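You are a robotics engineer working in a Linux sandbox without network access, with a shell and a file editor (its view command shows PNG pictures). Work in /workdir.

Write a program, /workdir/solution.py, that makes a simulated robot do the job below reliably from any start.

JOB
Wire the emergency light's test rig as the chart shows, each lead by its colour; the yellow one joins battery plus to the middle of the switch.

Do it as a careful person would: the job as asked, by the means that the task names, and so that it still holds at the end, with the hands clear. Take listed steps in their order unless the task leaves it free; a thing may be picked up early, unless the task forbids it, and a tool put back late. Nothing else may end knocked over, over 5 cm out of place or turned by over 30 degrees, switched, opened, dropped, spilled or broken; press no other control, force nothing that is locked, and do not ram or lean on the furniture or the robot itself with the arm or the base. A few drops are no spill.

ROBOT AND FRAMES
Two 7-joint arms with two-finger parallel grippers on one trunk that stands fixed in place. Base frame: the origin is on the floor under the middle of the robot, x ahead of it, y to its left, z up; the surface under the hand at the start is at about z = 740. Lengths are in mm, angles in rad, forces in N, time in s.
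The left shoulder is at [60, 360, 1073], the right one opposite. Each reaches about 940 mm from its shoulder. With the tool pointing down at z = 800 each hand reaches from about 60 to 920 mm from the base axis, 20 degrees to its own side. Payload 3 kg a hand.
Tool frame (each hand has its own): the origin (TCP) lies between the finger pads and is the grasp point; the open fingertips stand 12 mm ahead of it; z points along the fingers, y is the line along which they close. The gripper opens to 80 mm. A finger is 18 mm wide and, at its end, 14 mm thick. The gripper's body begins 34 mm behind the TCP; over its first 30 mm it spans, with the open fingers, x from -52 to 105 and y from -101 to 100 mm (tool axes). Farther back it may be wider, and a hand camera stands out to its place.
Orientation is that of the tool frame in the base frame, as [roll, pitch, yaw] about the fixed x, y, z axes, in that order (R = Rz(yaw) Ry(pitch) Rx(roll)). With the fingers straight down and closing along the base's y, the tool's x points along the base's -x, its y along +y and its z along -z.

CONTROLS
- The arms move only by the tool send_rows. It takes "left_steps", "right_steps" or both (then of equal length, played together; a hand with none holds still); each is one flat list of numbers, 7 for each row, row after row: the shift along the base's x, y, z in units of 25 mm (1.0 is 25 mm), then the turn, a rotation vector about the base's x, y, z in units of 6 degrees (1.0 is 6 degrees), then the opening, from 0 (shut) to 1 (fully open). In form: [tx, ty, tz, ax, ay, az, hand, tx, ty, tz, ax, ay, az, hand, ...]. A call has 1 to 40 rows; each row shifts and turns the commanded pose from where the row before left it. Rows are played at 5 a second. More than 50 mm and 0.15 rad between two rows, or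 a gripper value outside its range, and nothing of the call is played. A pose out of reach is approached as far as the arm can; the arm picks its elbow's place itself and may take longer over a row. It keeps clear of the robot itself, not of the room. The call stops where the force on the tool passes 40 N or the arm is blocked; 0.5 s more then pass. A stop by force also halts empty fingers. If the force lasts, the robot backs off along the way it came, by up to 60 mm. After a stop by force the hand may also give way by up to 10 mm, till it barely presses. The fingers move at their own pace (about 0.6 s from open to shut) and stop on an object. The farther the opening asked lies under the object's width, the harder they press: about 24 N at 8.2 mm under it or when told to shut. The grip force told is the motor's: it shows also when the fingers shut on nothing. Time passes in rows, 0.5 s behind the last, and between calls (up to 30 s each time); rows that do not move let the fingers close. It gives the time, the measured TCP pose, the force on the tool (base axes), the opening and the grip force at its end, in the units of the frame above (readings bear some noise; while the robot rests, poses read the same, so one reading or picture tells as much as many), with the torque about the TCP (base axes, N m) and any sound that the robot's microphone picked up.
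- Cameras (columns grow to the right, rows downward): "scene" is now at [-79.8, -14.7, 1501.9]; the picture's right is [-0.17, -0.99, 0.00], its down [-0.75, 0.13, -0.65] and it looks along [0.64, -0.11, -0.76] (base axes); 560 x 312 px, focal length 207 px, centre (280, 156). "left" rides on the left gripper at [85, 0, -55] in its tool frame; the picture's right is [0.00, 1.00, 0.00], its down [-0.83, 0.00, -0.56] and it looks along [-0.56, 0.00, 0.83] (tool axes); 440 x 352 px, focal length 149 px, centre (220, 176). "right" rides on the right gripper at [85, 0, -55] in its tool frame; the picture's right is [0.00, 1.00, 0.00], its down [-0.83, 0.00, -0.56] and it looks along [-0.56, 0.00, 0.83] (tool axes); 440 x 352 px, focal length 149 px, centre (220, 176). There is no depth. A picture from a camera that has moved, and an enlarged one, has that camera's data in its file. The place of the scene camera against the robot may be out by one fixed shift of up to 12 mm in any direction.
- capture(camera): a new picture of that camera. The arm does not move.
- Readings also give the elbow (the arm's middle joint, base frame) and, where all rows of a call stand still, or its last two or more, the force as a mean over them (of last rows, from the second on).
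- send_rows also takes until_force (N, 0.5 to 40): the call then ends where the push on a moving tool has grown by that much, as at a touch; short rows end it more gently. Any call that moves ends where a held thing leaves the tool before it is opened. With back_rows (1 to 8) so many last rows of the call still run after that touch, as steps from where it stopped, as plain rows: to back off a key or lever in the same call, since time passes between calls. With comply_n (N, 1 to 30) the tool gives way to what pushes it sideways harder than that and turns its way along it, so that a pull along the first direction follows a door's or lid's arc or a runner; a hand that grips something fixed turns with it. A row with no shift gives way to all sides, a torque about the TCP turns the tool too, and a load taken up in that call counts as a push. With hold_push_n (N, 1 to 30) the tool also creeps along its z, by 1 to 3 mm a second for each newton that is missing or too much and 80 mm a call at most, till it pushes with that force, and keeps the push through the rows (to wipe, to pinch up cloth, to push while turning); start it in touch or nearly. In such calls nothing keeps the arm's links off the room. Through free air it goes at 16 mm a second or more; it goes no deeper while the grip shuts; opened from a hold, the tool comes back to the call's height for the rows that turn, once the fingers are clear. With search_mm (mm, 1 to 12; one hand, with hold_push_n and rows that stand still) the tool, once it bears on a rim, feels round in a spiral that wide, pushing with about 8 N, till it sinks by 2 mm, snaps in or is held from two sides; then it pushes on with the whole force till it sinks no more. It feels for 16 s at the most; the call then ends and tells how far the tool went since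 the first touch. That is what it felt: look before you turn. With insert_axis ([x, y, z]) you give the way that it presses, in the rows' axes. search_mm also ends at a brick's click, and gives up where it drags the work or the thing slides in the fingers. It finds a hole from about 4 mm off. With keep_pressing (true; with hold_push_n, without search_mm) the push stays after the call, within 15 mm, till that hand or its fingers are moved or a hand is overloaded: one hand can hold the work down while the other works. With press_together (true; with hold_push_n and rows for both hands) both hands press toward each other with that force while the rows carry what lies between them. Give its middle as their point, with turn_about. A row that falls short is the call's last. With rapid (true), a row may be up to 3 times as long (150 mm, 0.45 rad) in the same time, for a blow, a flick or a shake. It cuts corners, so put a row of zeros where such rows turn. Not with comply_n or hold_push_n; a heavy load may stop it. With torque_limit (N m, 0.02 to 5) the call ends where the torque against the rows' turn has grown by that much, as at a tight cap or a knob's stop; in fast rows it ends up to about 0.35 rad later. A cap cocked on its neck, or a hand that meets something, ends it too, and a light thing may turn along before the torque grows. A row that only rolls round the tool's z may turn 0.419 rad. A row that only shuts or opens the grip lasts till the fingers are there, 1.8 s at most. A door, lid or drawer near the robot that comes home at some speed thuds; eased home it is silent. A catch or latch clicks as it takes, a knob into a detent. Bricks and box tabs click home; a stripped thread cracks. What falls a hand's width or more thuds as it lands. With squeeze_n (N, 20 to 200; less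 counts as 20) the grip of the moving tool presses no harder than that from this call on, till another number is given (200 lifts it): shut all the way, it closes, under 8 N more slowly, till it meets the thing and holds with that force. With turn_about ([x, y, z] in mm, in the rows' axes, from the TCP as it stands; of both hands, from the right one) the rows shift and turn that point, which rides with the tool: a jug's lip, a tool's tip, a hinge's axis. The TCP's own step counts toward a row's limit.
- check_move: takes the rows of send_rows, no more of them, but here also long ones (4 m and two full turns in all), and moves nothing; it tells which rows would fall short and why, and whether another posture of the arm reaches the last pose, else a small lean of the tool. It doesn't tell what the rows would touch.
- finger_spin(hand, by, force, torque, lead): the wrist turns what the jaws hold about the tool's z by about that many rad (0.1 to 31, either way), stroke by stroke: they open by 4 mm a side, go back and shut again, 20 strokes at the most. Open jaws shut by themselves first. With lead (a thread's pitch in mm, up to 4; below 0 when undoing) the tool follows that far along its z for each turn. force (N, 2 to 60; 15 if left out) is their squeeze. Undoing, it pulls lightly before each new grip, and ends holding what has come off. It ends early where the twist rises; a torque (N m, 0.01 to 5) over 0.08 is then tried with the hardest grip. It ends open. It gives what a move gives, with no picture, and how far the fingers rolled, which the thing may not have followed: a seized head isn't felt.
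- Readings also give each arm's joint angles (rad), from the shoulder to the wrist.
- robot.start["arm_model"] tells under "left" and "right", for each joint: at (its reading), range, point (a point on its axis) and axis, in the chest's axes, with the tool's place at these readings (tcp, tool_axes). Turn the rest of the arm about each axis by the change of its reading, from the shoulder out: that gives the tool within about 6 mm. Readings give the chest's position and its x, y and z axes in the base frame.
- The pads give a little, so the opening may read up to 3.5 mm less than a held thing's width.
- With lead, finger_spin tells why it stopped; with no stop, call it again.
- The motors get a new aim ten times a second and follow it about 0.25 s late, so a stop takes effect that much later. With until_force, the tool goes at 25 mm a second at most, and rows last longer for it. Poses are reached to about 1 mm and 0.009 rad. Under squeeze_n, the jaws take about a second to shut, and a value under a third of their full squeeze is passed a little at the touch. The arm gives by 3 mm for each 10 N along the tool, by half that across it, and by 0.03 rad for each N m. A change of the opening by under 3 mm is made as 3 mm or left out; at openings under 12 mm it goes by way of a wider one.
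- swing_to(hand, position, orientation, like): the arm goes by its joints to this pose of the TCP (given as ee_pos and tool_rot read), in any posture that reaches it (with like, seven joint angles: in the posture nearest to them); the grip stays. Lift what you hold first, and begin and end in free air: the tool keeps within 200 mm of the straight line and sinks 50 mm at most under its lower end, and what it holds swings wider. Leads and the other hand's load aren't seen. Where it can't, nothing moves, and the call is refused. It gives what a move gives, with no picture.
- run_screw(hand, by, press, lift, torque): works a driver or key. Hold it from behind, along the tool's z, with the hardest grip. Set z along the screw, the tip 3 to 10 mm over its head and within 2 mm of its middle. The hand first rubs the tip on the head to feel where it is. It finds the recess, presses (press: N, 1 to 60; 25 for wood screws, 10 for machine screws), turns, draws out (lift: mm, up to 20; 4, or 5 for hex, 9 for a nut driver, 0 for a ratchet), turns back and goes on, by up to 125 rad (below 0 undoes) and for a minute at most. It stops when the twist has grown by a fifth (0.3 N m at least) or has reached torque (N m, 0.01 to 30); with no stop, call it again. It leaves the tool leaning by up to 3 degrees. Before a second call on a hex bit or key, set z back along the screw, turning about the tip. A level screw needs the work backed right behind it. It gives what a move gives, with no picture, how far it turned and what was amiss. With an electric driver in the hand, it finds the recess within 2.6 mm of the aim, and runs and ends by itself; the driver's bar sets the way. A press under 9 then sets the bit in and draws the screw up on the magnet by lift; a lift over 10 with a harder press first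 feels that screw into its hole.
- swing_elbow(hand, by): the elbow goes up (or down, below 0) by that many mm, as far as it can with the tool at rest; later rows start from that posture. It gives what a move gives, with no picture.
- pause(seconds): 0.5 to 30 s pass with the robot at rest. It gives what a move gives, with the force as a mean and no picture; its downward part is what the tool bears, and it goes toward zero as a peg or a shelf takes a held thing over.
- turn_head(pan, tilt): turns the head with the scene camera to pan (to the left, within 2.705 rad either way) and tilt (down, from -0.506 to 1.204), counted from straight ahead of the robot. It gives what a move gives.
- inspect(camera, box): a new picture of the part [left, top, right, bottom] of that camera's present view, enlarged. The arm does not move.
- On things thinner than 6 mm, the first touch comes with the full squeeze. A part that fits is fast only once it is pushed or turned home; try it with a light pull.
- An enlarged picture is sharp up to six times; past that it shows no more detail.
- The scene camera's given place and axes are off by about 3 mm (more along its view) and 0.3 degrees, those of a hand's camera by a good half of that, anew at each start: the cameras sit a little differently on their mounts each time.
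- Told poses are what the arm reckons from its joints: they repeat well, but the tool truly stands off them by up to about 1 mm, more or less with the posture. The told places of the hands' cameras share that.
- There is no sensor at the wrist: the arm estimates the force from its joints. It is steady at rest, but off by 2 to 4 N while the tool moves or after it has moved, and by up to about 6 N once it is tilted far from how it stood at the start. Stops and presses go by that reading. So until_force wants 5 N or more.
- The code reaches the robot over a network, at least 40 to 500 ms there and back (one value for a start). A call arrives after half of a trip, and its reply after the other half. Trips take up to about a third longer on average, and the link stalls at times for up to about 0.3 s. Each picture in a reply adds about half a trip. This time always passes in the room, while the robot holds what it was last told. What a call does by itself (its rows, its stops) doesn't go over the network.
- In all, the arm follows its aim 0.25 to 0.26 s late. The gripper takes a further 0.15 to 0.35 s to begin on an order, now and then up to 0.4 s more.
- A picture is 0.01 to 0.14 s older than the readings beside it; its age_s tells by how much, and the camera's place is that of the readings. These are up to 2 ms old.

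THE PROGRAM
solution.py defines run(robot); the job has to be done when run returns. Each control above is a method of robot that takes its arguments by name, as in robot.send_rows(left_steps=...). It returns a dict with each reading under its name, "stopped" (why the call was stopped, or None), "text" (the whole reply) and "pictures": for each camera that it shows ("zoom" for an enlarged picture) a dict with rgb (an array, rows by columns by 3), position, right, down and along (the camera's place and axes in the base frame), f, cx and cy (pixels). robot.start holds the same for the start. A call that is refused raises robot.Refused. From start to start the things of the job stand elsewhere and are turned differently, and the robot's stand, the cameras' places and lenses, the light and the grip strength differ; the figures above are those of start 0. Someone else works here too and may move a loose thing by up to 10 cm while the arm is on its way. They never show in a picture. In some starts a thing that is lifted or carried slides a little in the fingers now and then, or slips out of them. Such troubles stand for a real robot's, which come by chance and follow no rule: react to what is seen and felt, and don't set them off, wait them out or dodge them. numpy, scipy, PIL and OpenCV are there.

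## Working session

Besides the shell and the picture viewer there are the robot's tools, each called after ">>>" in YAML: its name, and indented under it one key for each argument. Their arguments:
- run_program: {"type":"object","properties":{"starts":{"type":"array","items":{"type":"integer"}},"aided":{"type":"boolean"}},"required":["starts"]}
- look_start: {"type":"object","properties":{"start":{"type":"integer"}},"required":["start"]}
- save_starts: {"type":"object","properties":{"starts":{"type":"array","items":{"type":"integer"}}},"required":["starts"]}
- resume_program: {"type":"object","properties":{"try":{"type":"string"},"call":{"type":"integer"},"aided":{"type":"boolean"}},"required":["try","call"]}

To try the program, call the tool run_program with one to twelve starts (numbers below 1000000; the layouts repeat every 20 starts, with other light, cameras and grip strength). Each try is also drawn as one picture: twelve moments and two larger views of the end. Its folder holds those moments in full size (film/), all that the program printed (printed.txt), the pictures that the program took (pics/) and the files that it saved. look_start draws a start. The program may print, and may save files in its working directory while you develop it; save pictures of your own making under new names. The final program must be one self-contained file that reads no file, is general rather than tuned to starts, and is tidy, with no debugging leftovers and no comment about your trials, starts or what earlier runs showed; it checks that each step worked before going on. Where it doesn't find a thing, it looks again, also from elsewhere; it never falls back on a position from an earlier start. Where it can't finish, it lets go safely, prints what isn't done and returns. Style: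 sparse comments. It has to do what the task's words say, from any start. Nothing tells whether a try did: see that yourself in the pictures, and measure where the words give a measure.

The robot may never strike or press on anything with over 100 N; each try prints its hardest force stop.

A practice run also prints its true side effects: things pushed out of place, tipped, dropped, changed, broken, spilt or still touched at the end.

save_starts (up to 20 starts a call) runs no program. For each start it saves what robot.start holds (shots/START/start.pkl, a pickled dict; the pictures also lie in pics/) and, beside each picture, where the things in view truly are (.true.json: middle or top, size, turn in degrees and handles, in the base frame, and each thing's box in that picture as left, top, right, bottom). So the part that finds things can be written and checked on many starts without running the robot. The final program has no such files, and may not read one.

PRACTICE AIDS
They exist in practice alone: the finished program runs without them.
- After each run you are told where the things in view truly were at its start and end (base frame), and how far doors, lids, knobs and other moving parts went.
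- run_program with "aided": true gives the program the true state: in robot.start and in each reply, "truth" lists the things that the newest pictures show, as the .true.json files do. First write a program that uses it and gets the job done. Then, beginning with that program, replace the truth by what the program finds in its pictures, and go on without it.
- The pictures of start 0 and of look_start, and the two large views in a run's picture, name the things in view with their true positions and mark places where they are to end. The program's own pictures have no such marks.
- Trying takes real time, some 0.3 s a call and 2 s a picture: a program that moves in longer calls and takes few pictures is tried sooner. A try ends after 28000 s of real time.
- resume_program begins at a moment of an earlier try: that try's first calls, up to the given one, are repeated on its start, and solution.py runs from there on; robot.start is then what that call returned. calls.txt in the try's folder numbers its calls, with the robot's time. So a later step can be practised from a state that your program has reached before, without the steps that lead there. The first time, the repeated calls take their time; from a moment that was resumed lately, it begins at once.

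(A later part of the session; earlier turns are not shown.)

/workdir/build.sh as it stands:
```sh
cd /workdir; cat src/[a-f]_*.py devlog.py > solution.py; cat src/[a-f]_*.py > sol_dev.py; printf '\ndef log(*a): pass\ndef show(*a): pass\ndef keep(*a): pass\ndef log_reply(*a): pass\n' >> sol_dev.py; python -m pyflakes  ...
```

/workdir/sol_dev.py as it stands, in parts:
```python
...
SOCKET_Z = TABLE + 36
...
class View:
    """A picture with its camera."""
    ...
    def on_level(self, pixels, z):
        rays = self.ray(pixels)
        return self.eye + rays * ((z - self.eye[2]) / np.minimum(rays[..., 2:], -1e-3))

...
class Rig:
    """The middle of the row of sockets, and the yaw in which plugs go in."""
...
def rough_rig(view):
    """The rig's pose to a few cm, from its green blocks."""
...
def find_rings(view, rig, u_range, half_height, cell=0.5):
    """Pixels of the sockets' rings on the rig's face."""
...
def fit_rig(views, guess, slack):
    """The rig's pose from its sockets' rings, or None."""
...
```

```bash
cd /workdir && grep -v "pic s" runs/018_start78/log.txt | cut -c1-120 | grep -v "^socket\|^ring\|^down\|^plug"; python seq.py 018_start78 4 0.9 0 999
```

```text
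fits [589.81  19.91 776.  ] {'scene': array([0., 0., 0.]), 'left': array([ 0.05,  0.72, -1.91]), 'right': array([-0.05, 
sweep
== 309.1 red 2 [-126.11   63.24] yaw 0.07 ASIDE
grasp left [522.52 146.44 754.2 ] 0.09 rev False direct True cost 28.01 op 24.0 entry 0
shut [522.1 146.3 753.7] [ 0.4 -0.3  0.4] 10.6
set down [-150.  165.] 7.6 [-1.2  1.2 14.5]
eased 8.5 [ 0.6 -0.3 -0.7]
sweep
== 346.6 black 0 [0 0] yaw 0 RELAY
shut [570.7 256.2 784.2] [-0.5 -0.7  0.8] 10.8
   * 361.4 pop None 
pulled 10.8 [-1.2 -0.9 -2.1]
   * 379.7 snap None 
push [-236.     18.71] -0.5 28.01 8.2 10.8 [-20.3   3.4   8. ]
== 384.1 red 2 [-146.86  155.3 ] yaw -0.48 
grasp left [432.57 167.36 754.2 ] -0.49 rev False direct True cost 28.01 op 24.0 entry 0
shut [432.9 168.2 754.3] [-1.1 -1.3  0.9] 10.8
   * 404.4 snap None 
push [-158.1    17.44] -0.2 28.11 8.3 10.8 [-15.8   1.5   4.2]
posture [ -74.   487.  1342.9] [ -75.1  416.9 1365. ] [-71.1, 412.9, 1367.9]
== 410.9 black 3 [-148.13  210.1 ] yaw -1.65 
grasp left [380.96 169.34 754.2 ] -1.65 rev False direct True cost 28.57 op 24.0 entry 0
shut [381.5 169.2 753.4] [-1.9 -2.  -0.4] 10.8
   * 432.2 snap None 
push [-126.2    18.35] 0.1 27.9 7.4 10.8 [-22.2  -0.7   4.4]
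posture [ -70.9  512.  1331. ] [ -75.1  416.9 1365. ] [-70.0, 412.9, 1367.9]
== 438.6 yellow 7 [326.48  62.58] yaw 0.36 
grasp right [ 525.24 -307.17  754.2 ] 0.36 rev False direct True cost 32.14 op 24.0 entry 0
shut [ 525.4 -307.3  753.5] [-0.8 -0.7 -0.5] 11.0
   * 464.1 snap None 
push [15.7  17.51] -0.5 27.89 7.5 10.8 [-16.1  -3.4   4.4]
== 469.4 yellow 13 [213.37 167.81] yaw -1.19 
END 11 [1, 1, 0, 0, 0, 0, 0]
```

View /workdir/pics/m.png

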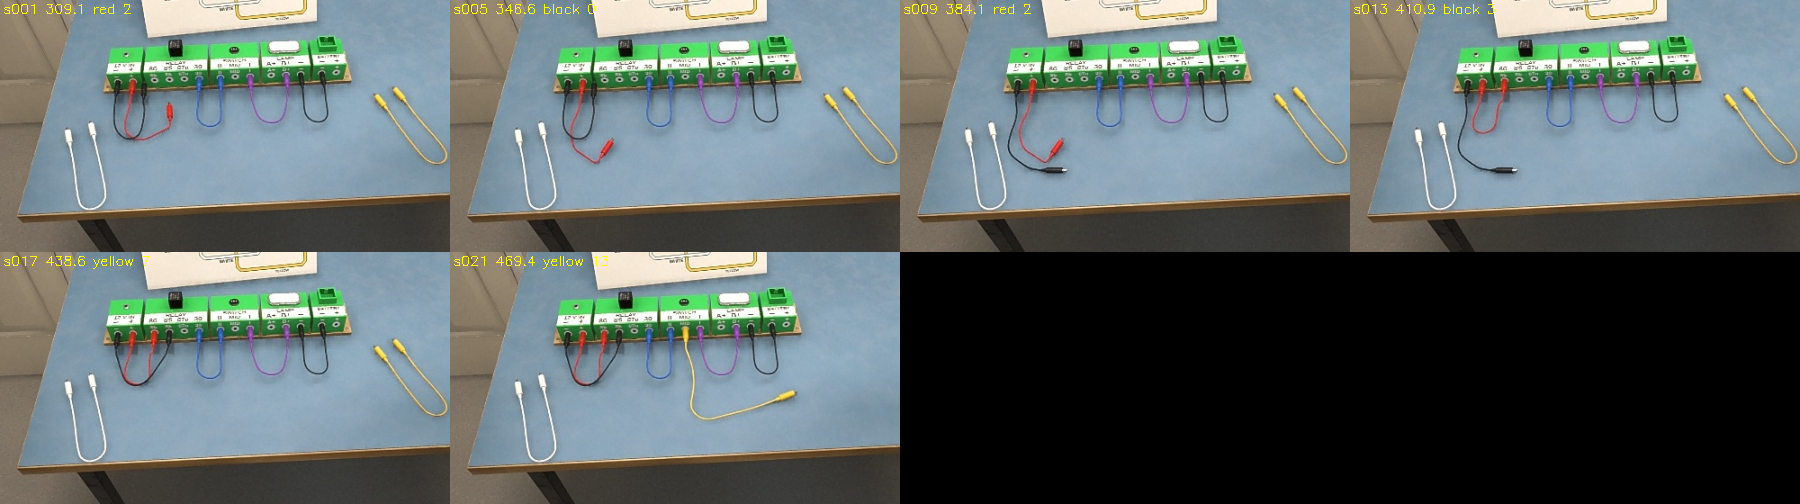

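```bash
cd /workdir && sh build.sh
```

```text
(no output)
```

>>> run_program:
  starts: [85,86,87,88,89,90,91,92,94,95,97,98]

```text
start 85: the program ran to its end; ended at 423 s after 231 calls; force stops 0; side effects: none; picture: runs/019_start85/film.png
truly, at the start (base frame, mm): white patch lead middle [348.0, 335.0, 742.0]; white plug middle [437.0, 398.0, 746.0], turned -67.0 degrees; white plug middle [455.0, 354.0, 746.0], turned -67.0 degrees; red patch lead middle [368.0, 278.0, 743.0]; red plug middle [436.0, 309.0, 746.0], turned -84.0 degrees; red plug middle [441.0, 261.0, 746.0], turned -84.0 degrees; black patch lead middle [409.0, 127.0, 743.0]; black plug middle [484.0, 155.0, 746.0], turned -87.0 degrees; black plug middle [486.0, 107.0, 746.0], turned -87.0 degrees; blue patch lead middle [310.0, 44.0, 743.0]; blue plug middle [369.0, 90.0, 746.0], turned -71.0 degrees; blue plug middle [385.0, 45.0, 746.0], turned -71.0 degrees; purple patch lead middle [411.0, -131.0, 743.0]; purple plug middle [477.0, -96.0, 746.0], turned -80.0 degrees; purple plug middle [485.0, -143.0, 746.0], turned -80.0 degrees; black patch lead middle [259.0, -104.0, 743.0]
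truly, at the end (base frame, mm): white patch lead middle [429.0, 71.0, 759.0]; white plug middle [523.0, 164.0, 776.0], turned -90.0 degrees; white plug middle [523.0, -24.0, 776.0], turned -90.0 degrees; red patch lead middle [453.0, 250.0, 769.0]; red plug middle [523.0, 274.0, 776.0], turned -90.0 degrees; red plug middle [523.0, 228.0, 776.0], turned -90.0 degrees; black patch lead middle [455.0, 249.0, 758.0]; black plug middle [523.0, 306.0, 776.0], turned -90.0 degrees; black plug middle [523.0, 196.0, 776.0], turned -90.0 degrees; blue patch lead middle [454.0, 109.0, 765.0]; blue plug middle [523.0, 132.0, 776.0], turned -90.0 degrees; blue plug middle [523.0, 86.0, 776.0], turned -90.0 degrees; purple patch lead middle [456.0, -16.0, 764.0]; purple plug middle [523.0, 22.0, 776.0], turned -90.0 degrees; purple plug middle [523.0, -56.0, 776.0], turned -90.0 degrees; black patch lead middle [455.0, -113.0, 763.0]

start 86: the program ran to its end; ended at 444 s after 234 calls; force stops 0; side effects: none; picture: runs/019_start86/film.png
truly, at the start (base frame, mm): white patch lead middle [340.0, 400.0, 742.0]; white plug middle [447.0, 421.0, 746.0], turned -92.0 degrees; white plug middle [445.0, 373.0, 746.0], turned -92.0 degrees; red patch lead middle [419.0, 246.0, 743.0]; red plug middle [471.0, 300.0, 746.0], turned -63.0 degrees; red plug middle [493.0, 258.0, 746.0], turned -63.0 degrees; black patch lead middle [428.0, 188.0, 743.0]; black plug middle [503.0, 214.0, 746.0], turned -88.0 degrees; black plug middle [505.0, 166.0, 746.0], turned -88.0 degrees; blue patch lead middle [369.0, 69.0, 743.0]; blue plug middle [442.0, 84.0, 746.0], turned -97.0 degrees; blue plug middle [436.0, 36.0, 746.0], turned -97.0 degrees; purple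 patch lead middle [466.0, -34.0, 743.0]; purple plug middle [514.0, 23.0, 746.0], turned -59.0 degrees; purple plug middle [539.0, -18.0, 746.0], turned -59.0 degrees; black patch lead middle [451.0, -101.0, 743.0]
truly, at the end (base frame, mm): white patch lead middle [479.0, 71.0, 759.0]; white plug middle [573.0, 164.0, 776.0], turned -90.0 degrees; white plug middle [573.0, -24.0, 776.0], turned -90.0 degrees; red patch lead middle [504.0, 248.0, 764.0]; red plug middle [573.0, 274.0, 776.0], turned -90.0 degrees; red plug middle [573.0, 228.0, 776.0], turned -90.0 degrees; black patch lead middle [503.0, 255.0, 764.0]; black plug middle [573.0, 306.0, 776.0], turned -90.0 degrees; black plug middle [573.0, 196.0, 776.0], turned -90.0 degrees; blue patch lead middle [503.0, 110.0, 770.0]; blue plug middle [573.0, 132.0, 776.0], turned -90.0 degrees; blue plug middle [573.0, 86.0, 776.0], turned -90.0 degrees; purple patch lead middle [505.0, -17.0, 767.0]; purple plug middle [573.0, 22.0, 777.0], turned -89.0 degrees; purple plug middle [573.0, -56.0, 776.0], turned -90.0 degrees; black patch lead middle [503.0, -110.0, 770.0]

start 87: the program ran to its end; ended at 422 s after 240 calls; force stops 0; side effects: none; picture: runs/019_start87/film.png
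truly, at the start (base frame, mm): white patch lead middle [514.0, 439.0, 742.0]; white plug middle [620.0, 465.0, 746.0], turned -89.0 degrees; white plug middle [621.0, 417.0, 746.0], turned -89.0 degrees; red patch lead middle [566.0, 379.0, 743.0]; red plug middle [638.0, 360.0, 746.0], turned -124.0 degrees; red plug middle [612.0, 320.0, 746.0], turned -124.0 degrees; black patch lead middle [515.0, 231.0, 743.0]; black plug middle [584.0, 271.0, 746.0], turned -77.0 degrees; black plug middle [594.0, 224.0, 746.0], turned -77.0 degrees; blue patch lead middle [555.0, 80.0, 743.0]; blue plug middle [612.0, 129.0, 746.0], turned -68.0 degrees; blue plug middle [630.0, 84.0, 746.0], turned -68.0 degrees; purple patch lead middle [604.0, 35.0, 743.0]; purple plug middle [675.0, 33.0, 746.0], turned -109.0 degrees; purple plug middle [659.0, -13.0, 746.0], turned -109.0 degrees; black patch lead middle [489.0, 17.0, 743.0]
truly, at the end (base frame, mm): white patch lead middle [629.0, 120.0, 758.0]; white plug middle [723.0, 214.0, 775.0], turned -90.0 degrees; white plug middle [723.0, 26.0, 776.0], turned -90.0 degrees; red patch lead middle [653.0, 301.0, 769.0]; red plug middle [723.0, 324.0, 776.0], turned -90.0 degrees; red plug middle [723.0, 278.0, 776.0], turned -90.0 degrees; black patch lead middle [654.0, 299.0, 761.0]; black plug middle [723.0, 356.0, 776.0], turned -90.0 degrees; black plug middle [723.0, 246.0, 776.0], turned -90.0 degrees; blue patch lead middle [653.0, 160.0, 770.0]; blue plug middle [723.0, 182.0, 776.0], turned -90.0 degrees; blue plug middle [723.0, 136.0, 776.0], turned -90.0 degrees; purple patch lead middle [658.0, 37.0, 766.0]; purple plug middle [723.0, 72.0, 776.0], turned -90.0 degrees; purple plug middle [723.0, -6.0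, 776.0], turned -90.0 degrees; black patch lead middle [655.0, -62.0, 764.0]

start 88: the program ran to its end; ended at 553 s after 310 calls; force stops 0; side effects: none; picture: runs/019_start88/film.png
truly, at the start (base frame, mm): white patch lead middle [434.0, 354.0, 742.0]; white plug middle [521.0, 410.0, 746.0], turned -60.0 degrees; white plug middle [545.0, 369.0, 746.0], turned -60.0 degrees; red patch lead middle [295.0, 282.0, 743.0]; red plug middle [362.0, 315.0, 746.0], turned -83.0 degrees; red plug middle [368.0, 267.0, 746.0], turned -83.0 degrees; black patch lead middle [367.0, 224.0, 743.0]; black plug middle [441.0, 255.0, 746.0], turned -85.0 degrees; black plug middle [445.0, 207.0, 746.0], turned -85.0 degrees; blue patch lead middle [346.0, 86.0, 743.0]; blue plug middle [415.0, 115.0, 746.0], turned -86.0 degrees; blue plug middle [418.0, 67.0, 746.0], turned -86.0 degrees; purple patch lead middle [402.0, 22.0, 743.0]; purple plug middle [477.0, 19.0, 746.0], turned -111.0 degrees; purple plug middle [459.0, -26.0, 746.0], turned -111.0 degrees; black patch lead middle [395.0, -95.0, 743.0]
truly, at the end (base frame, mm): white patch lead middle [471.0, 85.0, 759.0]; white plug middle [523.0, -24.0, 776.0], turned -90.0 degrees; white plug middle [523.0, 164.0, 776.0], turned -90.0 degrees; red patch lead middle [454.0, 252.0, 766.0]; red plug middle [523.0, 274.0, 776.0], turned -90.0 degrees; red plug middle [523.0, 228.0, 776.0], turned -90.0 degrees; black patch lead middle [453.0, 252.0, 764.0]; black plug middle [523.0, 306.0, 776.0], turned -90.0 degrees; black plug middle [523.0, 196.0, 776.0], turned -90.0 degrees; blue patch lead middle [455.0, 101.0, 765.0]; blue plug middle [523.0, 132.0, 776.0], turned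 -90.0 degrees; blue plug middle [523.0, 86.0, 777.0], turned -90.0 degrees; purple patch lead middle [456.0, -20.0, 765.0]; purple plug middle [523.0, 22.0, 776.0], turned -90.0 degrees; purple plug middle [523.0, -56.0, 776.0], turned -90.0 degrees; black patch lead middle [453.0, -110.0, 770.0]

start 89: the program ran to its end; ended at 424 s after 227 calls; force stops 0; side effects: none; picture: runs/019_start89/film.png
truly, at the start (base frame, mm): white patch lead middle [569.0, 308.0, 743.0]; white plug middle [656.0, 375.0, 746.0], turned -65.0 degrees; white plug middle [676.0, 331.0, 746.0], turned -65.0 degrees; red patch lead middle [565.0, 264.0, 743.0]; red plug middle [637.0, 283.0, 746.0], turned -94.0 degrees; red plug middle [633.0, 235.0, 746.0], turned -94.0 degrees; black patch lead middle [537.0, 123.0, 743.0]; black plug middle [613.0, 148.0, 746.0], turned -90.0 degrees; black plug middle [613.0, 100.0, 746.0], turned -90.0 degrees; blue patch lead middle [517.0, 50.0, 743.0]; blue plug middle [592.0, 41.0, 746.0], turned -115.0 degrees; blue plug middle [571.0, -2.0, 746.0], turned -115.0 degrees; purple patch lead middle [551.0, -62.0, 743.0]; purple plug middle [625.0, -53.0, 746.0], turned -102.0 degrees; purple plug middle [615.0, -100.0, 746.0], turned -102.0 degrees; black patch lead middle [425.0, -130.0, 743.0]
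truly, at the end (base frame, mm): white patch lead middle [579.0, 21.0, 759.0]; white plug middle [673.0, 114.0, 776.0], turned -90.0 degrees; white plug middle [673.0, -74.0, 776.0], turned -90.0 degrees; red patch lead middle [605.0, 204.0, 764.0]; red plug middle [673.0, 224.0, 776.0], turned -90.0 degrees; red plug middle [673.0, 178.0, 776.0], turned -90.0 degrees; black patch lead middle [603.0, 200.0, 761.0]; black plug middle [672.0, 256.0, 775.0], turned -88.0 degrees; black plug middle [673.0, 146.0, 776.0], turned -90.0 degrees; blue patch lead middle [603.0, 59.0, 770.0]; blue plug middle [673.0, 82.0, 776.0], turned -90.0 degrees; blue plug middle [673.0, 36.0, 776.0], turned -90.0 degrees; purple patch lead middle [605.0, -65.0, 765.0]; purple plug middle [673.0, -28.0, 776.0], turned -90.0 degrees; purple plug middle [673.0, -106.0, 776.0], turned -90.0 degrees; black patch lead middle [603.0, -162.0, 770.0]

start 90: the program ran to its end; ended at 412 s after 236 calls; force stops 0; side effects: none; picture: runs/019_start90/film.png
truly, at the start (base frame, mm): white patch lead middle [367.0, 382.0, 742.0]; white plug middle [452.0, 450.0, 746.0], turned -64.0 degrees; white plug middle [473.0, 407.0, 746.0], turned -64.0 degrees; red patch lead middle [460.0, 320.0, 743.0]; red plug middle [533.0, 339.0, 746.0], turned -94.0 degrees; red plug middle [529.0, 291.0, 746.0], turned -94.0 degrees; black patch lead middle [460.0, 215.0, 743.0]; black plug middle [537.0, 235.0, 746.0], turned -93.0 degrees; black plug middle [534.0, 187.0, 746.0], turned -93.0 degrees; blue patch lead middle [468.0, 51.0, 743.0]; blue plug middle [524.0, 45.0, 746.0], turned -91.0 degrees; blue plug middle [523.0, -3.0, 746.0], turned -91.0 degrees; purple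 patch lead middle [372.0, 35.0, 743.0]; purple plug middle [446.0, 42.0, 746.0], turned -103.0 degrees; purple plug middle [435.0, -4.0, 746.0], turned -103.0 degrees; black patch lead middle [466.0, -96.0, 743.0]
truly, at the end (base frame, mm): white patch lead middle [479.0, 120.0, 759.0]; white plug middle [573.0, 214.0, 776.0], turned -90.0 degrees; white plug middle [573.0, 26.0, 776.0], turned -90.0 degrees; red patch lead middle [503.0, 300.0, 770.0]; red plug middle [573.0, 324.0, 776.0], turned -89.0 degrees; red plug middle [573.0, 278.0, 776.0], turned -90.0 degrees; black patch lead middle [502.0, 301.0, 766.0]; black plug middle [573.0, 356.0, 776.0], turned -90.0 degrees; black plug middle [573.0, 246.0, 776.0], turned -90.0 degrees; blue patch lead middle [517.0, 185.0, 763.0]; blue plug middle [573.0, 182.0, 776.0], turned -90.0 degrees; blue plug middle [573.0, 136.0, 776.0], turned -90.0 degrees; purple patch lead middle [505.0, 34.0, 767.0]; purple plug middle [573.0, 72.0, 776.0], turned -90.0 degrees; purple plug middle [573.0, -6.0, 777.0], turned -91.0 degrees; black patch lead middle [503.0, -60.0, 770.0]

start 91: the program ran to its end; ended at 481 s after 253 calls; force stops 0; side effects: none; picture: runs/019_start91/film.png
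truly, at the start (base frame, mm): white patch lead middle [391.0, 299.0, 742.0]; white plug middle [497.0, 321.0, 746.0], turned -87.0 degrees; white plug middle [496.0, 273.0, 746.0], turned -94.0 degrees; red patch lead middle [406.0, 239.0, 743.0]; red plug middle [480.0, 233.0, 746.0], turned -111.0 degrees; red plug middle [462.0, 190.0, 746.0], turned -114.0 degrees; black patch lead middle [426.0, 142.0, 743.0]; black plug middle [505.0, 141.0, 746.0], turned -109.0 degrees; black plug middle [490.0, 95.0, 746.0], turned -109.0 degrees; blue patch lead middle [437.0, 39.0, 743.0]; blue plug middle [511.0, 47.0, 746.0], turned -102.0 degrees; blue plug middle [501.0, 0.0, 746.0], turned -102.0 degrees; purple patch lead middle [472.0, -134.0, 743.0]; purple plug middle [528.0, -139.0, 746.0], turned -92.0 degrees; purple plug middle [527.0, -187.0, 746.0], turned -92.0 degrees; black patch lead middle [359.0, -134.0, 743.0]
truly, at the end (base frame, mm): white patch lead middle [496.0, 25.0, 770.0]; white plug middle [573.0, -74.0, 776.0], turned -90.0 degrees; white plug middle [573.0, 114.0, 776.0], turned 91.0 degrees; red patch lead middle [503.0, 200.0, 770.0]; red plug middle [573.0, 224.0, 776.0], turned -90.0 degrees; red plug middle [573.0, 178.0, 776.0], turned -90.0 degrees; black patch lead middle [502.0, 202.0, 767.0]; black plug middle [573.0, 256.0, 776.0], turned -90.0 degrees; black plug middle [573.0, 146.0, 776.0], turned -90.0 degrees; blue patch lead middle [505.0, 66.0, 765.0]; blue plug middle [573.0, 82.0, 776.0], turned -90.0 degrees; blue plug middle [573.0, 36.0, 776.0], turned -89.0 degrees; purple patch lead middle [509.0, -52.0, 767.0]; purple plug middle [573.0, -28.0, 776.0], turned -90.0 degrees; purple plug middle [573.0,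 -106.0, 776.0], turned -90.0 degrees; black patch lead middle [503.0, -161.0, 771.0]

start 92: the program ran to its end; ended at 459 s after 258 calls; force stops 0; side effects: none; picture: runs/019_start92/film.png
truly, at the start (base frame, mm): white patch lead middle [390.0, 233.0, 742.0]; white plug middle [473.0, 304.0, 746.0], turned -63.0 degrees; white plug middle [495.0, 261.0, 746.0], turned -63.0 degrees; red patch lead middle [515.0, 122.0, 743.0]; red plug middle [574.0, 166.0, 746.0], turned -70.0 degrees; red plug middle [590.0, 121.0, 746.0], turned -70.0 degrees; black patch lead middle [457.0, 20.0, 745.0]; black plug middle [507.0, 83.0, 746.0], turned -55.0 degrees; black plug middle [534.0, 43.0, 746.0], turned -55.0 degrees; blue patch lead middle [455.0, -33.0, 744.0]; blue plug middle [524.0, -8.0, 747.0], turned -90.0 degrees; blue plug middle [527.0, -56.0, 746.0], turned -88.0 degrees; purple patch lead middle [393.0, -110.0, 743.0]; purple plug middle [464.0, -87.0, 746.0], turned -91.0 degrees; purple plug middle [464.0, -135.0, 746.0], turned -91.0 degrees; black patch lead middle [508.0, -213.0, 743.0]
truly, at the end (base frame, mm): white patch lead middle [529.0, -30.0, 759.0]; white plug middle [623.0, 64.0, 776.0], turned -90.0 degrees; white plug middle [623.0, -124.0, 776.0], turned -90.0 degrees; red patch lead middle [553.0, 154.0, 770.0]; red plug middle [623.0, 174.0, 776.0], turned -90.0 degrees; red plug middle [623.0, 128.0, 776.0], turned -90.0 degrees; black patch lead middle [553.0, 157.0, 777.0]; black plug middle [623.0, 206.0, 776.0], turned -90.0 degrees; black plug middle [623.0, 96.0, 776.0], turned -90.0 degrees; blue patch lead middle [553.0, 10.0, 770.0]; blue plug middle [623.0, 32.0, 776.0],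 turned -90.0 degrees; blue plug middle [623.0, -14.0, 776.0], turned -90.0 degrees; purple patch lead middle [555.0, -117.0, 767.0]; purple plug middle [623.0, -78.0, 776.0], turned -90.0 degrees; purple plug middle [623.0, -156.0, 776.0], turned -90.0 degrees; black patch lead middle [553.0, -212.0, 771.0]

start 94: the program ran to its end; ended at 15 s after 25 calls; force stops 0; side effects: none; picture: runs/019_start94/film.png
truly, at the start (base frame, mm): white patch lead middle [529.0, 286.0, 742.0]; white plug middle [633.0, 314.0, 746.0], turned -77.0 degrees; white plug middle [636.0, 270.0, 746.0], turned -89.0 degrees; red patch lead middle [543.0, 211.0, 743.0]; red plug middle [616.0, 228.0, 746.0], turned -93.0 degrees; red plug middle [611.0, 181.0, 746.0], turned -96.0 degrees; black patch lead middle [557.0, 95.0, 743.0]; black plug middle [624.0, 138.0, 746.0], turned -75.0 degrees; black plug middle [637.0, 92.0, 746.0], turned -75.0 degrees; blue patch lead middle [447.0, -4.0, 743.0]; blue plug middle [520.0, 13.0, 746.0], turned -95.0 degrees; blue plug middle [515.0, -35.0, 746.0], turned -95.0 degrees; purple patch lead middle [549.0, -44.0, 743.0]; purple plug middle [605.0, 10.0, 746.0], turned -82.0 degrees; purple plug middle [611.0, -38.0, 746.0], turned -82.0 degrees; black patch lead middle [455.0, -239.0, 743.0]
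truly, at the end (base frame, mm): white patch lead middle [529.0, 286.0, 742.0]; white plug middle [633.0, 314.0, 746.0], turned -77.0 degrees; white plug middle [636.0, 270.0, 746.0], turned -89.0 degrees; red patch lead middle [543.0, 211.0, 743.0]; red plug middle [616.0, 228.0, 746.0], turned -93.0 degrees; red plug middle [611.0, 181.0, 746.0], turned -96.0 degrees; black patch lead middle [557.0, 95.0, 743.0]; black plug middle [624.0, 138.0, 746.0], turned -75.0 degrees; black plug middle [637.0, 92.0, 746.0], turned -75.0 degrees; blue patch lead middle [447.0, -4.0, 743.0]; blue plug middle [520.0, 13.0, 746.0], turned -95.0 degrees; blue plug middle [515.0, -35.0, 746.0], turned -95.0 degrees; purple patch lead middle [549.0, -44.0, 743.0]; purple plug middle [605.0, 10.0, 746.0], turned -82.0 degrees; purple plug middle [611.0, -38.0, 746.0], turned -82.0 degrees; black patch lead middle [455.0, -239.0, 743.0]
Stopped: the sockets were not found
Not done: the red lead is not plugged into 12 V +.
Not done: the red lead is not plugged into relay 86.
Not done: the black lead is not plugged into 12 V -.
Not done: the black lead is not plugged into relay 85.
Not done: the blue lead is not plugged into relay 30.
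Not done: the blue lead is not plugged into switch II.
Not done: the purple lead is not plugged into switch I.
Not done: the purple lead is not plugged into lamp B+.
Not done: the black lead is not plugged into lamp -.
Not done: the black lead is not plugged into battery -.
Not done: the white lead is not plugged into relay 87a.
Not done: the white lead is not plugged into lamp A+.
Not done: the yellow lead is not plugged into switch MID.
Not done: the yellow lead is not plugged into battery +.

start 95: the program ran to its end; ended at 394 s after 228 calls; force stops 0; side effects: none; picture: runs/019_start95/film.png
truly, at the start (base frame, mm): white patch lead middle [390.0, 433.0, 742.0]; white plug middle [499.0, 432.0, 746.0], turned -104.0 degrees; white plug middle [488.0, 385.0, 746.0], turned -104.0 degrees; red patch lead middle [264.0, 220.0, 743.0]; red plug middle [318.0, 271.0, 746.0], turned -65.0 degrees; red plug middle [338.0, 228.0, 746.0], turned -65.0 degrees; black patch lead middle [408.0, 90.0, 743.0]; black plug middle [469.0, 142.0, 746.0], turned -67.0 degrees; black plug middle [487.0, 97.0, 746.0], turned -67.0 degrees; blue patch lead middle [348.0, 60.0, 744.0]; blue plug middle [419.0, 85.0, 746.0], turned -89.0 degrees; blue plug middle [419.0, 34.0, 746.0], turned -92.0 degrees; purple patch lead middle [277.0, -28.0, 743.0]; purple plug middle [341.0, 11.0, 746.0], turned -78.0 degrees; purple plug middle [352.0, -36.0, 746.0], turned -78.0 degrees; black patch lead middle [353.0, -145.0, 743.0]
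truly, at the end (base frame, mm): white patch lead middle [429.0, 71.0, 759.0]; white plug middle [523.0, 164.0, 776.0], turned -90.0 degrees; white plug middle [523.0, -24.0, 776.0], turned -90.0 degrees; red patch lead middle [453.0, 250.0, 768.0]; red plug middle [523.0, 274.0, 776.0], turned -90.0 degrees; red plug middle [523.0, 228.0, 776.0], turned -90.0 degrees; black patch lead middle [455.0, 251.0, 759.0]; black plug middle [523.0, 306.0, 776.0], turned -90.0 degrees; black plug middle [523.0, 196.0, 776.0], turned -90.0 degrees; blue patch lead middle [453.0, 110.0, 770.0]; blue plug middle [523.0, 132.0, 776.0], turned -90.0 degrees; blue plug middle [523.0, 86.0, 776.0], turned -90.0 degrees; purple patch lead middle [455.0, -17.0, 767.0]; purple plug middle [523.0, 22.0, 776.0], turned -90.0 degrees; purple plug middle [523.0, -56.0, 776.0], turned -90.0 degrees; black patch lead middle [453.0, -113.0, 770.0]

start 97: the program ran to its end; ended at 423 s after 242 calls; force stops 0; side effects: none; picture: runs/019_start97/film.png
truly, at the start (base frame, mm): white patch lead middle [553.0, 389.0, 742.0]; white plug middle [656.0, 424.0, 746.0], turned -83.0 degrees; white plug middle [661.0, 377.0, 746.0], turned -83.0 degrees; red patch lead middle [520.0, 327.0, 743.0]; red plug middle [594.0, 333.0, 746.0], turned -105.0 degrees; red plug middle [582.0, 286.0, 746.0], turned -105.0 degrees; black patch lead middle [605.0, 175.0, 743.0]; black plug middle [661.0, 232.0, 746.0], turned -62.0 degrees; black plug middle [683.0, 190.0, 746.0], turned -62.0 degrees; blue patch lead middle [602.0, 73.0, 743.0]; blue plug middle [660.0, 120.0, 746.0], turned -71.0 degrees; blue plug middle [676.0, 74.0, 746.0], turned -71.0 degrees;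 purple patch lead middle [617.0, -31.0, 743.0]; purple plug middle [687.0, -5.0, 746.0], turned -89.0 degrees; purple plug middle [688.0, -53.0, 746.0], turned -89.0 degrees; black patch lead middle [531.0, -111.0, 743.0]
truly, at the end (base frame, mm): white patch lead middle [629.0, 71.0, 759.0]; white plug middle [723.0, 164.0, 776.0], turned -90.0 degrees; white plug middle [723.0, -24.0, 775.0], turned -90.0 degrees; red patch lead middle [654.0, 252.0, 766.0]; red plug middle [723.0, 274.0, 776.0], turned -90.0 degrees; red plug middle [723.0, 228.0, 776.0], turned -90.0 degrees; black patch lead middle [653.0, 252.0, 765.0]; black plug middle [723.0, 306.0, 776.0], turned -90.0 degrees; black plug middle [723.0, 196.0, 776.0], turned -90.0 degrees; blue patch lead middle [653.0, 110.0, 770.0]; blue plug middle [723.0, 132.0, 776.0], turned -90.0 degrees; blue plug middle [723.0, 86.0, 776.0], turned -91.0 degrees; purple patch lead middle [655.0, -16.0, 765.0]; purple plug middle [723.0, 22.0, 776.0], turned -90.0 degrees; purple plug middle [723.0, -56.0, 776.0], turned -90.0 degrees; black patch lead middle [654.0, -109.0, 765.0]

start 98: the program ran to its end; ended at 405 s after 228 calls; force stops 0; side effects: none; picture: runs/019_start98/film.png
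truly, at the start (base frame, mm): white patch lead middle [376.0, 293.0, 742.0]; white plug middle [469.0, 349.0, 746.0], turned -72.0 degrees; white plug middle [484.0, 304.0, 746.0], turned -72.0 degrees; red patch lead middle [396.0, 265.0, 745.0]; red plug middle [470.0, 258.0, 746.0], turned -113.0 degrees; red plug middle [451.0, 214.0, 746.0], turned -114.0 degrees; black patch lead middle [446.0, 174.0, 743.0]; black plug middle [526.0, 181.0, 746.0], turned -103.0 degrees; black plug middle [515.0, 134.0, 746.0], turned -103.0 degrees; blue patch lead middle [390.0, 64.0, 743.0]; blue plug middle [465.0, 58.0, 746.0], turned -113.0 degrees; blue plug middle [446.0, 14.0, 746.0], turned -113.0 degrees; purple patch lead middle [393.0, -65.0, 743.0]; purple plug middle [464.0, -44.0, 746.0], turned -92.0 degrees; purple plug middle [462.0, -92.0, 746.0], turned -92.0 degrees; black patch lead middle [441.0, -217.0, 743.0]
truly, at the end (base frame, mm): white patch lead middle [479.0, 21.0, 759.0]; white plug middle [573.0, 114.0, 776.0], turned -90.0 degrees; white plug middle [573.0, -74.0, 776.0], turned -90.0 degrees; red patch lead middle [504.0, 205.0, 767.0]; red plug middle [573.0, 224.0, 776.0], turned -90.0 degrees; red plug middle [573.0, 178.0, 776.0], turned -90.0 degrees; black patch lead middle [503.0, 200.0, 765.0]; black plug middle [573.0, 256.0, 776.0], turned -90.0 degrees; black plug middle [573.0, 146.0, 776.0], turned -90.0 degrees; blue patch lead middle [503.0, 60.0, 771.0]; blue plug middle [573.0, 82.0, 776.0], turned -90.0 degrees; blue plug middle [573.0, 36.0, 776.0], turned -91.0 degrees; purple patch lead middle [505.0, -65.0, 764.0]; purple plug middle [573.0, -28.0, 776.0], turned -90.0 degrees; purple plug middle [573.0,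 -106.0, 776.0], turned -90.0 degrees; black patch lead middle [503.0, -160.0, 771.0]
```

```bash
cd /workdir; python rep.py 019; ls runs/019_start94/pics; cat runs/019_start94/calls.txt | tr '\n' ';'; python - <<'E'
import cv2,glob,numpy as np
fs=sorted(glob.glob('runs/019_start94/pics/*.png'))
ims=[cv2.imread(f) for f in fs]
M=np.zeros((352*4,560*5,3),np.uint8)
for k,(f,i) in enumerate(zip(fs[:20],ims)):
    r,c=divmod(k,5); cv2.putText(i,f.split('/')[-1],(3,13),0,.5,(0,255,255)); M[r*352:r*352+i.shape[0],c*560:c*560+i.shape[1]]=i
cv2.imwrite('pics/m.png',cv2.resize(M,None,fx=.65,fy=.65,interpolation=cv2.INTER_AREA))
E
```

```text
019_start85 END 14 [0, 0, 0, 0, 0, 0, 0] pu8 bl12^ pu10 bl11 re2 re1 bl6^ bl0 bl3 bl5 wh9 wh4 ye7 ye13
019_start86 END 14 [0, 0, 0, 0, 0, 0, 0] bl0 re2^ bl3 re1 pu10 pu8 bl11 bl12 bl5 bl6 ye7 ye13 wh9 wh4
     80.1 black 3 | set down [-80.  85.] 8.7 [-5.6  2.4 19.3]
019_start87 END 14 [0, 0, 0, 0, 0, 0, 0] re2 bl3^ re1 bl0 bl5 bl6 bl12^ pu8 pu10 bl11 wh9 wh4 ye7 ye13
     9.5 red 2 | plug [-198.39  127.76] 749.26 yaw -0.59 pitch -0.0 misfit 0.01
     104.0 black 0 | set down [-250.   85.] 9.4 [-3.5 -0.5 13.6]
019_start88 END 14 [4, 0, 1, 0, 0, 0, 0] bl0 bl3 re1^ re2 pu10 pu8 bl11 bl12 re2 re2 re1! bl6 bl5> re2 bl5 wh9 wh4 ye7 ye13
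     104.3 red 2 | TROUBLE the fingers cannot get at the red plug
     219.0 red 2 | TROUBLE the fingers cannot get at the red plug
     219.0 red 2 | sweep
     236.4 red 2 | TROUBLE the fingers cannot get at the red plug
     236.4 red 2 | sweep
     257.9 red 1 | * 272.2 pop None
     257.9 red 1 | sweep
     305.6 blue 6 | sweep
     343.8 blue 5 | set down [-70. 165.] 7.8 [-2.4  3.1 25. ]
     343.8 blue 5 | sweep
019_start89 END 14 [0, 0, 0, 0, 0, 0, 0] bl0 re1^ bl3 re2 bl5 bl6 pu8 pu10 bl12 bl11 ye7 ye13 wh9 wh4
     83.6 black 3 | plug [-119.91  123.81] 742.73 yaw -1.36 pitch -0.01 misfit 0.04
     145.2 blue 5 | plug [-20.24  96.75] 742.26 yaw -0.44 pitch 0.04 misfit 0.04
     254.3 black 12 | plug [196.47 211.25] 742.49 yaw -0.35 pitch -0.01 misfit 0.04
019_start90 END 14 [0, 0, 0, 0, 0, 1, 0] re2 re1 bl0 bl3 bl5^ bl6 pu8 pu10 bl11 bl12 ye7 ye13 wh9 wh4 wh4
     154.8 blue 6 | plug [ 20.74 114.24] 742.17 yaw -0.92 pitch 0.03 misfit 0.04
     377.4 white 4 | TROUBLE the white plug is no longer where it was
019_start91 END 14 [0, 0, 0, 1, 0, 0, 0] re2 re1 bl0 bl3 bl5 bl6 pu10 pu10! pu8 bl12 bl11 wh9 wh4 ye7 ye13
     157.0 blue 6 | set down [ 40. 125.] 9.2 [-3.7  4.  19.5]
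     225.3 purple 10 | * 237.9 pop None
019_start92 END 14 [0, 1, 0, 0, 0, 0, 0] bl0^ re1 re2 bl3 bl5 bl6 bl12 bl11 pu10 pu8 bl3 wh9 wh4 ye7 ye13
     10.0 black 0 | set down [-120.  205.] 10.2 [-3.6  4.  20.6]
     116.3 black 3 | push [-125.32   17.43] -2.9 28.09 8.7 11.0 [-13.   -0.2  -0.7]
     116.3 black 3 | set down [-110.   85.] 10.5 [ 9.8  2.4 24.8]
     116.3 black 3 | TROUBLE the plug did not go into relay 85
     316.2 black 3 | felt [-125.82   16.73] 0.7 27.86 7.1 11.0 [-1.9  0.   0.5]
019_start94 END 0 [0, 0, 0, 0, 0, 0, 0] 
019_start95 END 14 [0, 0, 0, 0, 0, 0, 0] re2 re1 bl12 bl11 bl0^ bl3 bl5 bl6 pu10 pu8 ye7 ye13 wh9 wh4
     39.7 red 1 | grasp left [346.78 279.14 754.2 ] 1.7 cost 90.55 op 32.0 entry 0
019_start97 END 14 [0, 0, 0, 0, 0, 0, 1] bl0 re1^ bl3 re2 bl5 bl6 pu8 pu10 bl11 bl12 wh9 wh4 ye7 ye7 ye13
     345.1 yellow 7 | set down [240. 165.] 7.4 [-5.1 -1.3 15.5]
019_start98 END 14 [0, 0, 0, 0, 0, 0, 0] re1^ bl0 re2 bl3 pu8 pu10 bl5 bl6 bl11 bl12 wh9 wh4 ye7 ye13
000_left.json
000_left.png
000_right.json
000_right.png
000_scene.json
000_scene.png
002_scene.json
002_scene.png
003_zoom.json
003_zoom.png
005_zoom.json
005_zoom.png
006_left.json
006_left.png
007_zoom.json
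007_zoom.png
008_right.json
008_right.png
009_zoom.json
009_zoom.png
010_zoom.json
010_zoom.png
013_zoom.json
013_zoom.png
014_left.json
014_left.png
015_zoom.json
015_zoom.png
016_right.json
016_right.png
017_zoom.json
017_zoom.png
018_zoom.json
018_zoom.png
020_zoom.json
020_zoom.png
021_left.json
021_left.png
022_zoom.json
022_zoom.png
023_right.json
023_right.png
024_zoom.json
024_zoom.png
025_zoom.json
025_zoom.png
1 2.0 s send_rows;2 2.1 s capture;3 2.3 s inspect;4 5.1 s send_rows;5 5.2 s inspect;6 5.4 s capture;7 5.5 s inspect;8 5.7 s capture;9 5.8 s inspect;10 6.0 s inspect;11 7.7 s send_rows;12 7.8 s inspect;13 7.9 s capture;14 8.1 s inspect;15 8.3 s capture;16 8.4 s inspect;17 8.7 s inspect;18 10.7 s send_rows;19 10.8 s inspect;20 11.0 s capture;21 11.1 s inspect;22 11.3 s capture;23 11.4 s inspect;24 11.6 s inspect;25 15.1 s send_rows;
```

View /workdir/pics/m.png

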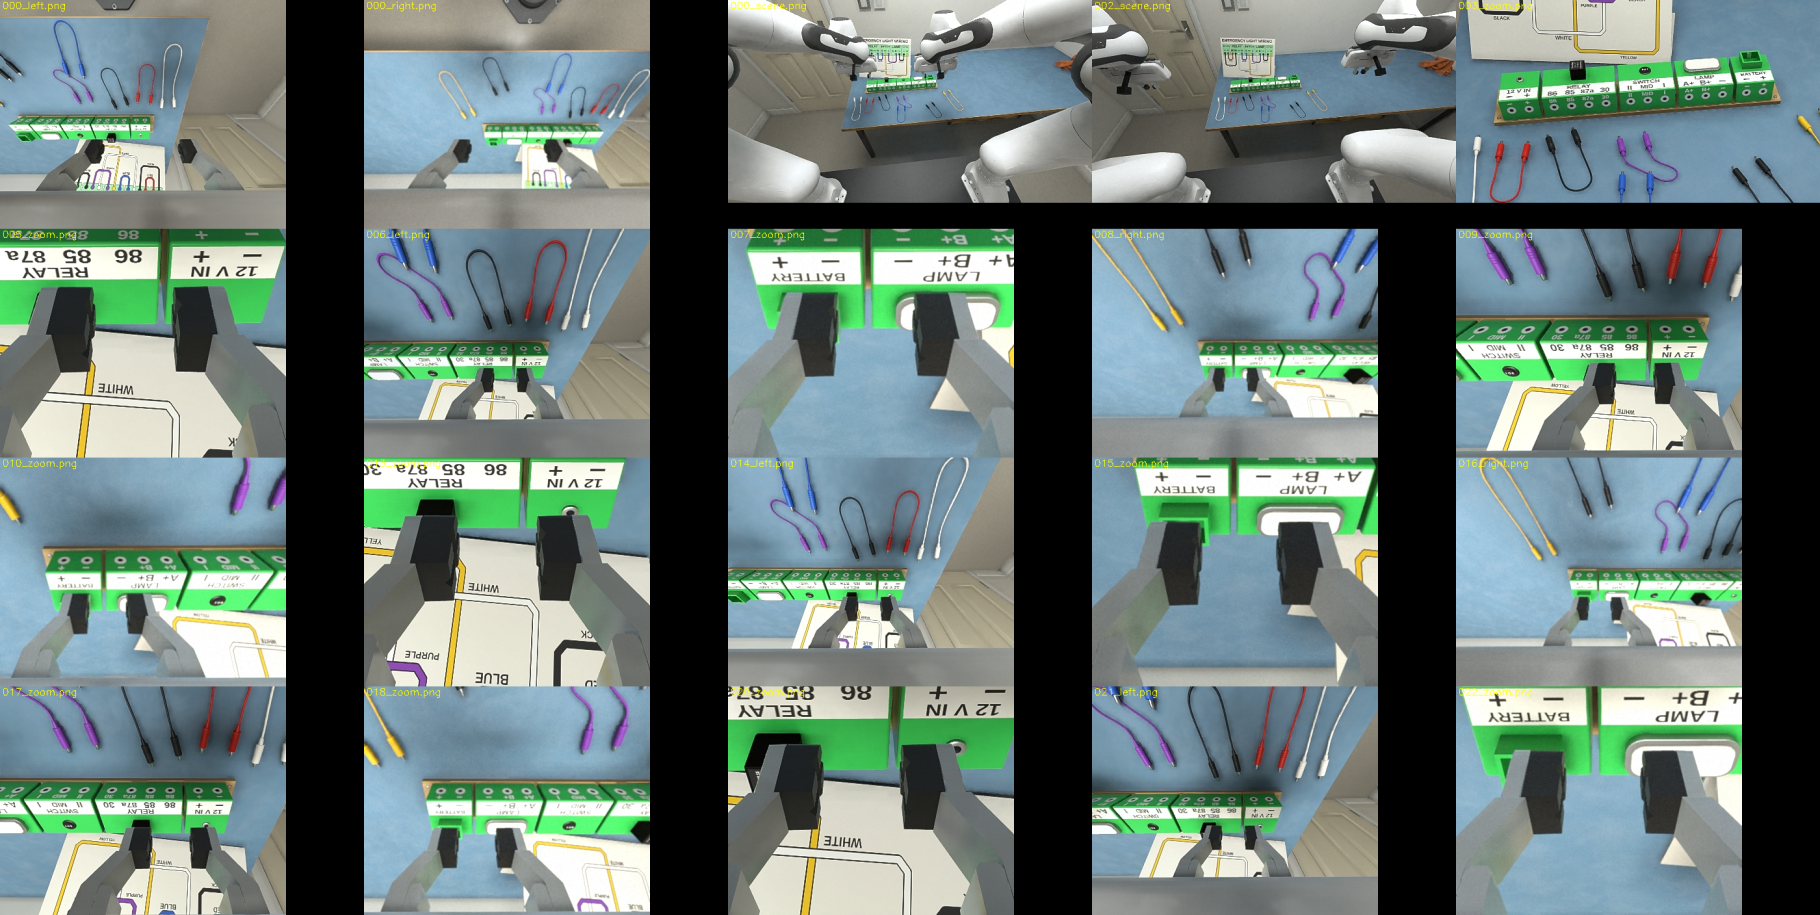

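```bash
cd /workdir && cat > t18.py <<'E'
import json,cv2,sys,glob,numpy as np
from sol_dev import *
np.set_printoptions(suppress=True,precision=2,linewidth=200)
def load(f):
    j=json.load(open(f[:-4]+'.json')); j['rgb']=cv2.imread(f)[...,::-1]
    return j
print({k:v for k,v in load('runs/019_start94/pics/002_scene.png').items() if k!='rgb'})
E
python t18.py; cat lib0.py | head -30
```

```text
{'position': [-78.2, -9.5, 1503.5], 'right': [-0.1112, -0.9938, 0.0001], 'down': [-0.7415, 0.0829, -0.6659], 'along': [0.6617, -0.0741, -0.7461], 'f': 217.1, 'cx': 280.0, 'cy': 156.0, 'age_s': 0.041}
import numpy as np, cv2, json, pickle, time
from scipy.spatial.transform import Rotation as Rot
DOWN=np.diag([-1.,1,-1])
def orient(yaw,tilt=0.):
    return Rot.from_euler('z',yaw).as_matrix()@Rot.from_euler('y',-tilt).as_matrix()@DOWN
class Bot:
    def __init__(s,robot):
        s.r=robot; s.last=robot.start; s.open={'left':1.,'right':1.}; s.n=0; s.log=[]
    def pose(s,h):
        return np.array(s.last[h+'_ee_pos'],float),Rot.from_euler('xyz',s.last[h+'_tool_rot']).as_matrix()
    def rows(s,h,rows,**kw):
        r=s.r.send_rows(**{h+'_steps':[float(x) for x in np.ravel(rows)]},**kw); s.last=r
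        if r['stopped']: print('stopped',r['stopped'])
        return r
    def move(s,h,p,R=None,op=None,step=40,astep=0.14,**kw):
        p0,R0=s.pose(h)
        if R is None:R=R0
        if op is not None:s.open[h]=op/80
        d=np.array(p)-p0; rv=Rot.from_matrix(R@R0.T).as_rotvec()
        n=max(1,int(np.ceil(max(np.linalg.norm(d)/step,np.linalg.norm(rv)/astep))))
        row=list(d/n/25)+list(np.degrees(rv)/n/6)+[s.open[h]]
        while n>0:
            r=s.rows(h,[row]*min(n,40),**kw); n-=40
            if r['stopped']:break
        return r
    def grip(s,h,op,**kw):
        s.open[h]=op/80
        return s.rows(h,[[0,0,0,0,0,0,op/80]],**kw)
    def show(s,h,tag=''):
        l=s.last
```

```bash
cd /workdir && cat > t18.py <<'E'
import json,cv2,sys,glob,numpy as np
from sol_dev import *
np.set_printoptions(suppress=True,precision=2,linewidth=200)
def load(f):
    j=json.load(open(f[:-4]+'.json')); j['rgb']=cv2.imread(f)[...,::-1]
    return View(j)
if __name__=='__main__':
    d='runs/019_start94/pics/'
    g=rough_rig(load(d+'002_scene.png')); print(g)
    z=load(d+'003_zoom.png'); s=fit_rig([z],g,45); print(s)
    rings=find_rings(z,g,(-281,281),45); print(np.array([np.r_[z.on_level(p,SOCKET_Z)] for p in rings])[:,:2].T)
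    for f in ('009','010','017','018','024','025'):
        v=load(d+f+'_zoom.png'); print(f,v.eye,len(find_rings(v,s,(-261,261),25)),fit_rig([v],s,25), fit_rig([v],Rig(np.array([689,-30,776.]),0),25))
    im=z.rgb[...,::-1].copy(); im=cv2.resize(im,None,fx=2,fy=2)
    for p in rings: cv2.circle(im,tuple(int(x) for x in p*2+.5),7,(0,0,255))
    cv2.imwrite('pics/m.png',im)
E
python t18.py
```

```text
Rig(middle=array([707.96, -37.57, 776.  ]), yaw=np.float64(-0.01335797363635118))
Rig(middle=array([695.09, -37.52, 792.83]), yaw=np.float64(0.0003825665889471287))
[[ 713.55  713.59  713.57  713.51  713.54  713.48  713.4   713.42  713.46  713.44  713.5   713.41  713.43  713.4 ]
 [-279.99 -199.99 -247.19  -87.27 -167.21  -54.47  123.58   90.87  -21.72  170.63 -134.39  203.33   25.36   58.12]]
009 [551.1 131.2 955.4] 0 None Rig(middle=array([686.88, -33.58, 774.35]), yaw=np.float64(0.0014787896999626932))
010 [ 551.4 -206.5  956.9] 0 None Rig(middle=array([688.59, -29.42, 774.12]), yaw=np.float64(0.0024913955214376947))
017 [525.2 131.2 993.5] 0 None Rig(middle=array([686.94, -33.64, 774.67]), yaw=np.float64(0.0018247835148205813))
018 [ 526.5 -208.8  994.6] 0 None Rig(middle=array([688.43, -29.34, 774.23]), yaw=np.float64(0.0019172697839656768))
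024 [575.7 130.  945. ] 0 None Rig(middle=array([686.82, -33.59, 774.61]), yaw=np.float64(0.0012913804249587704))
025 [ 575.2 -206.2  947.7] 0 None Rig(middle=array([688.72, -29.43, 774.39]), yaw=np.float64(0.002018563993494973))
```

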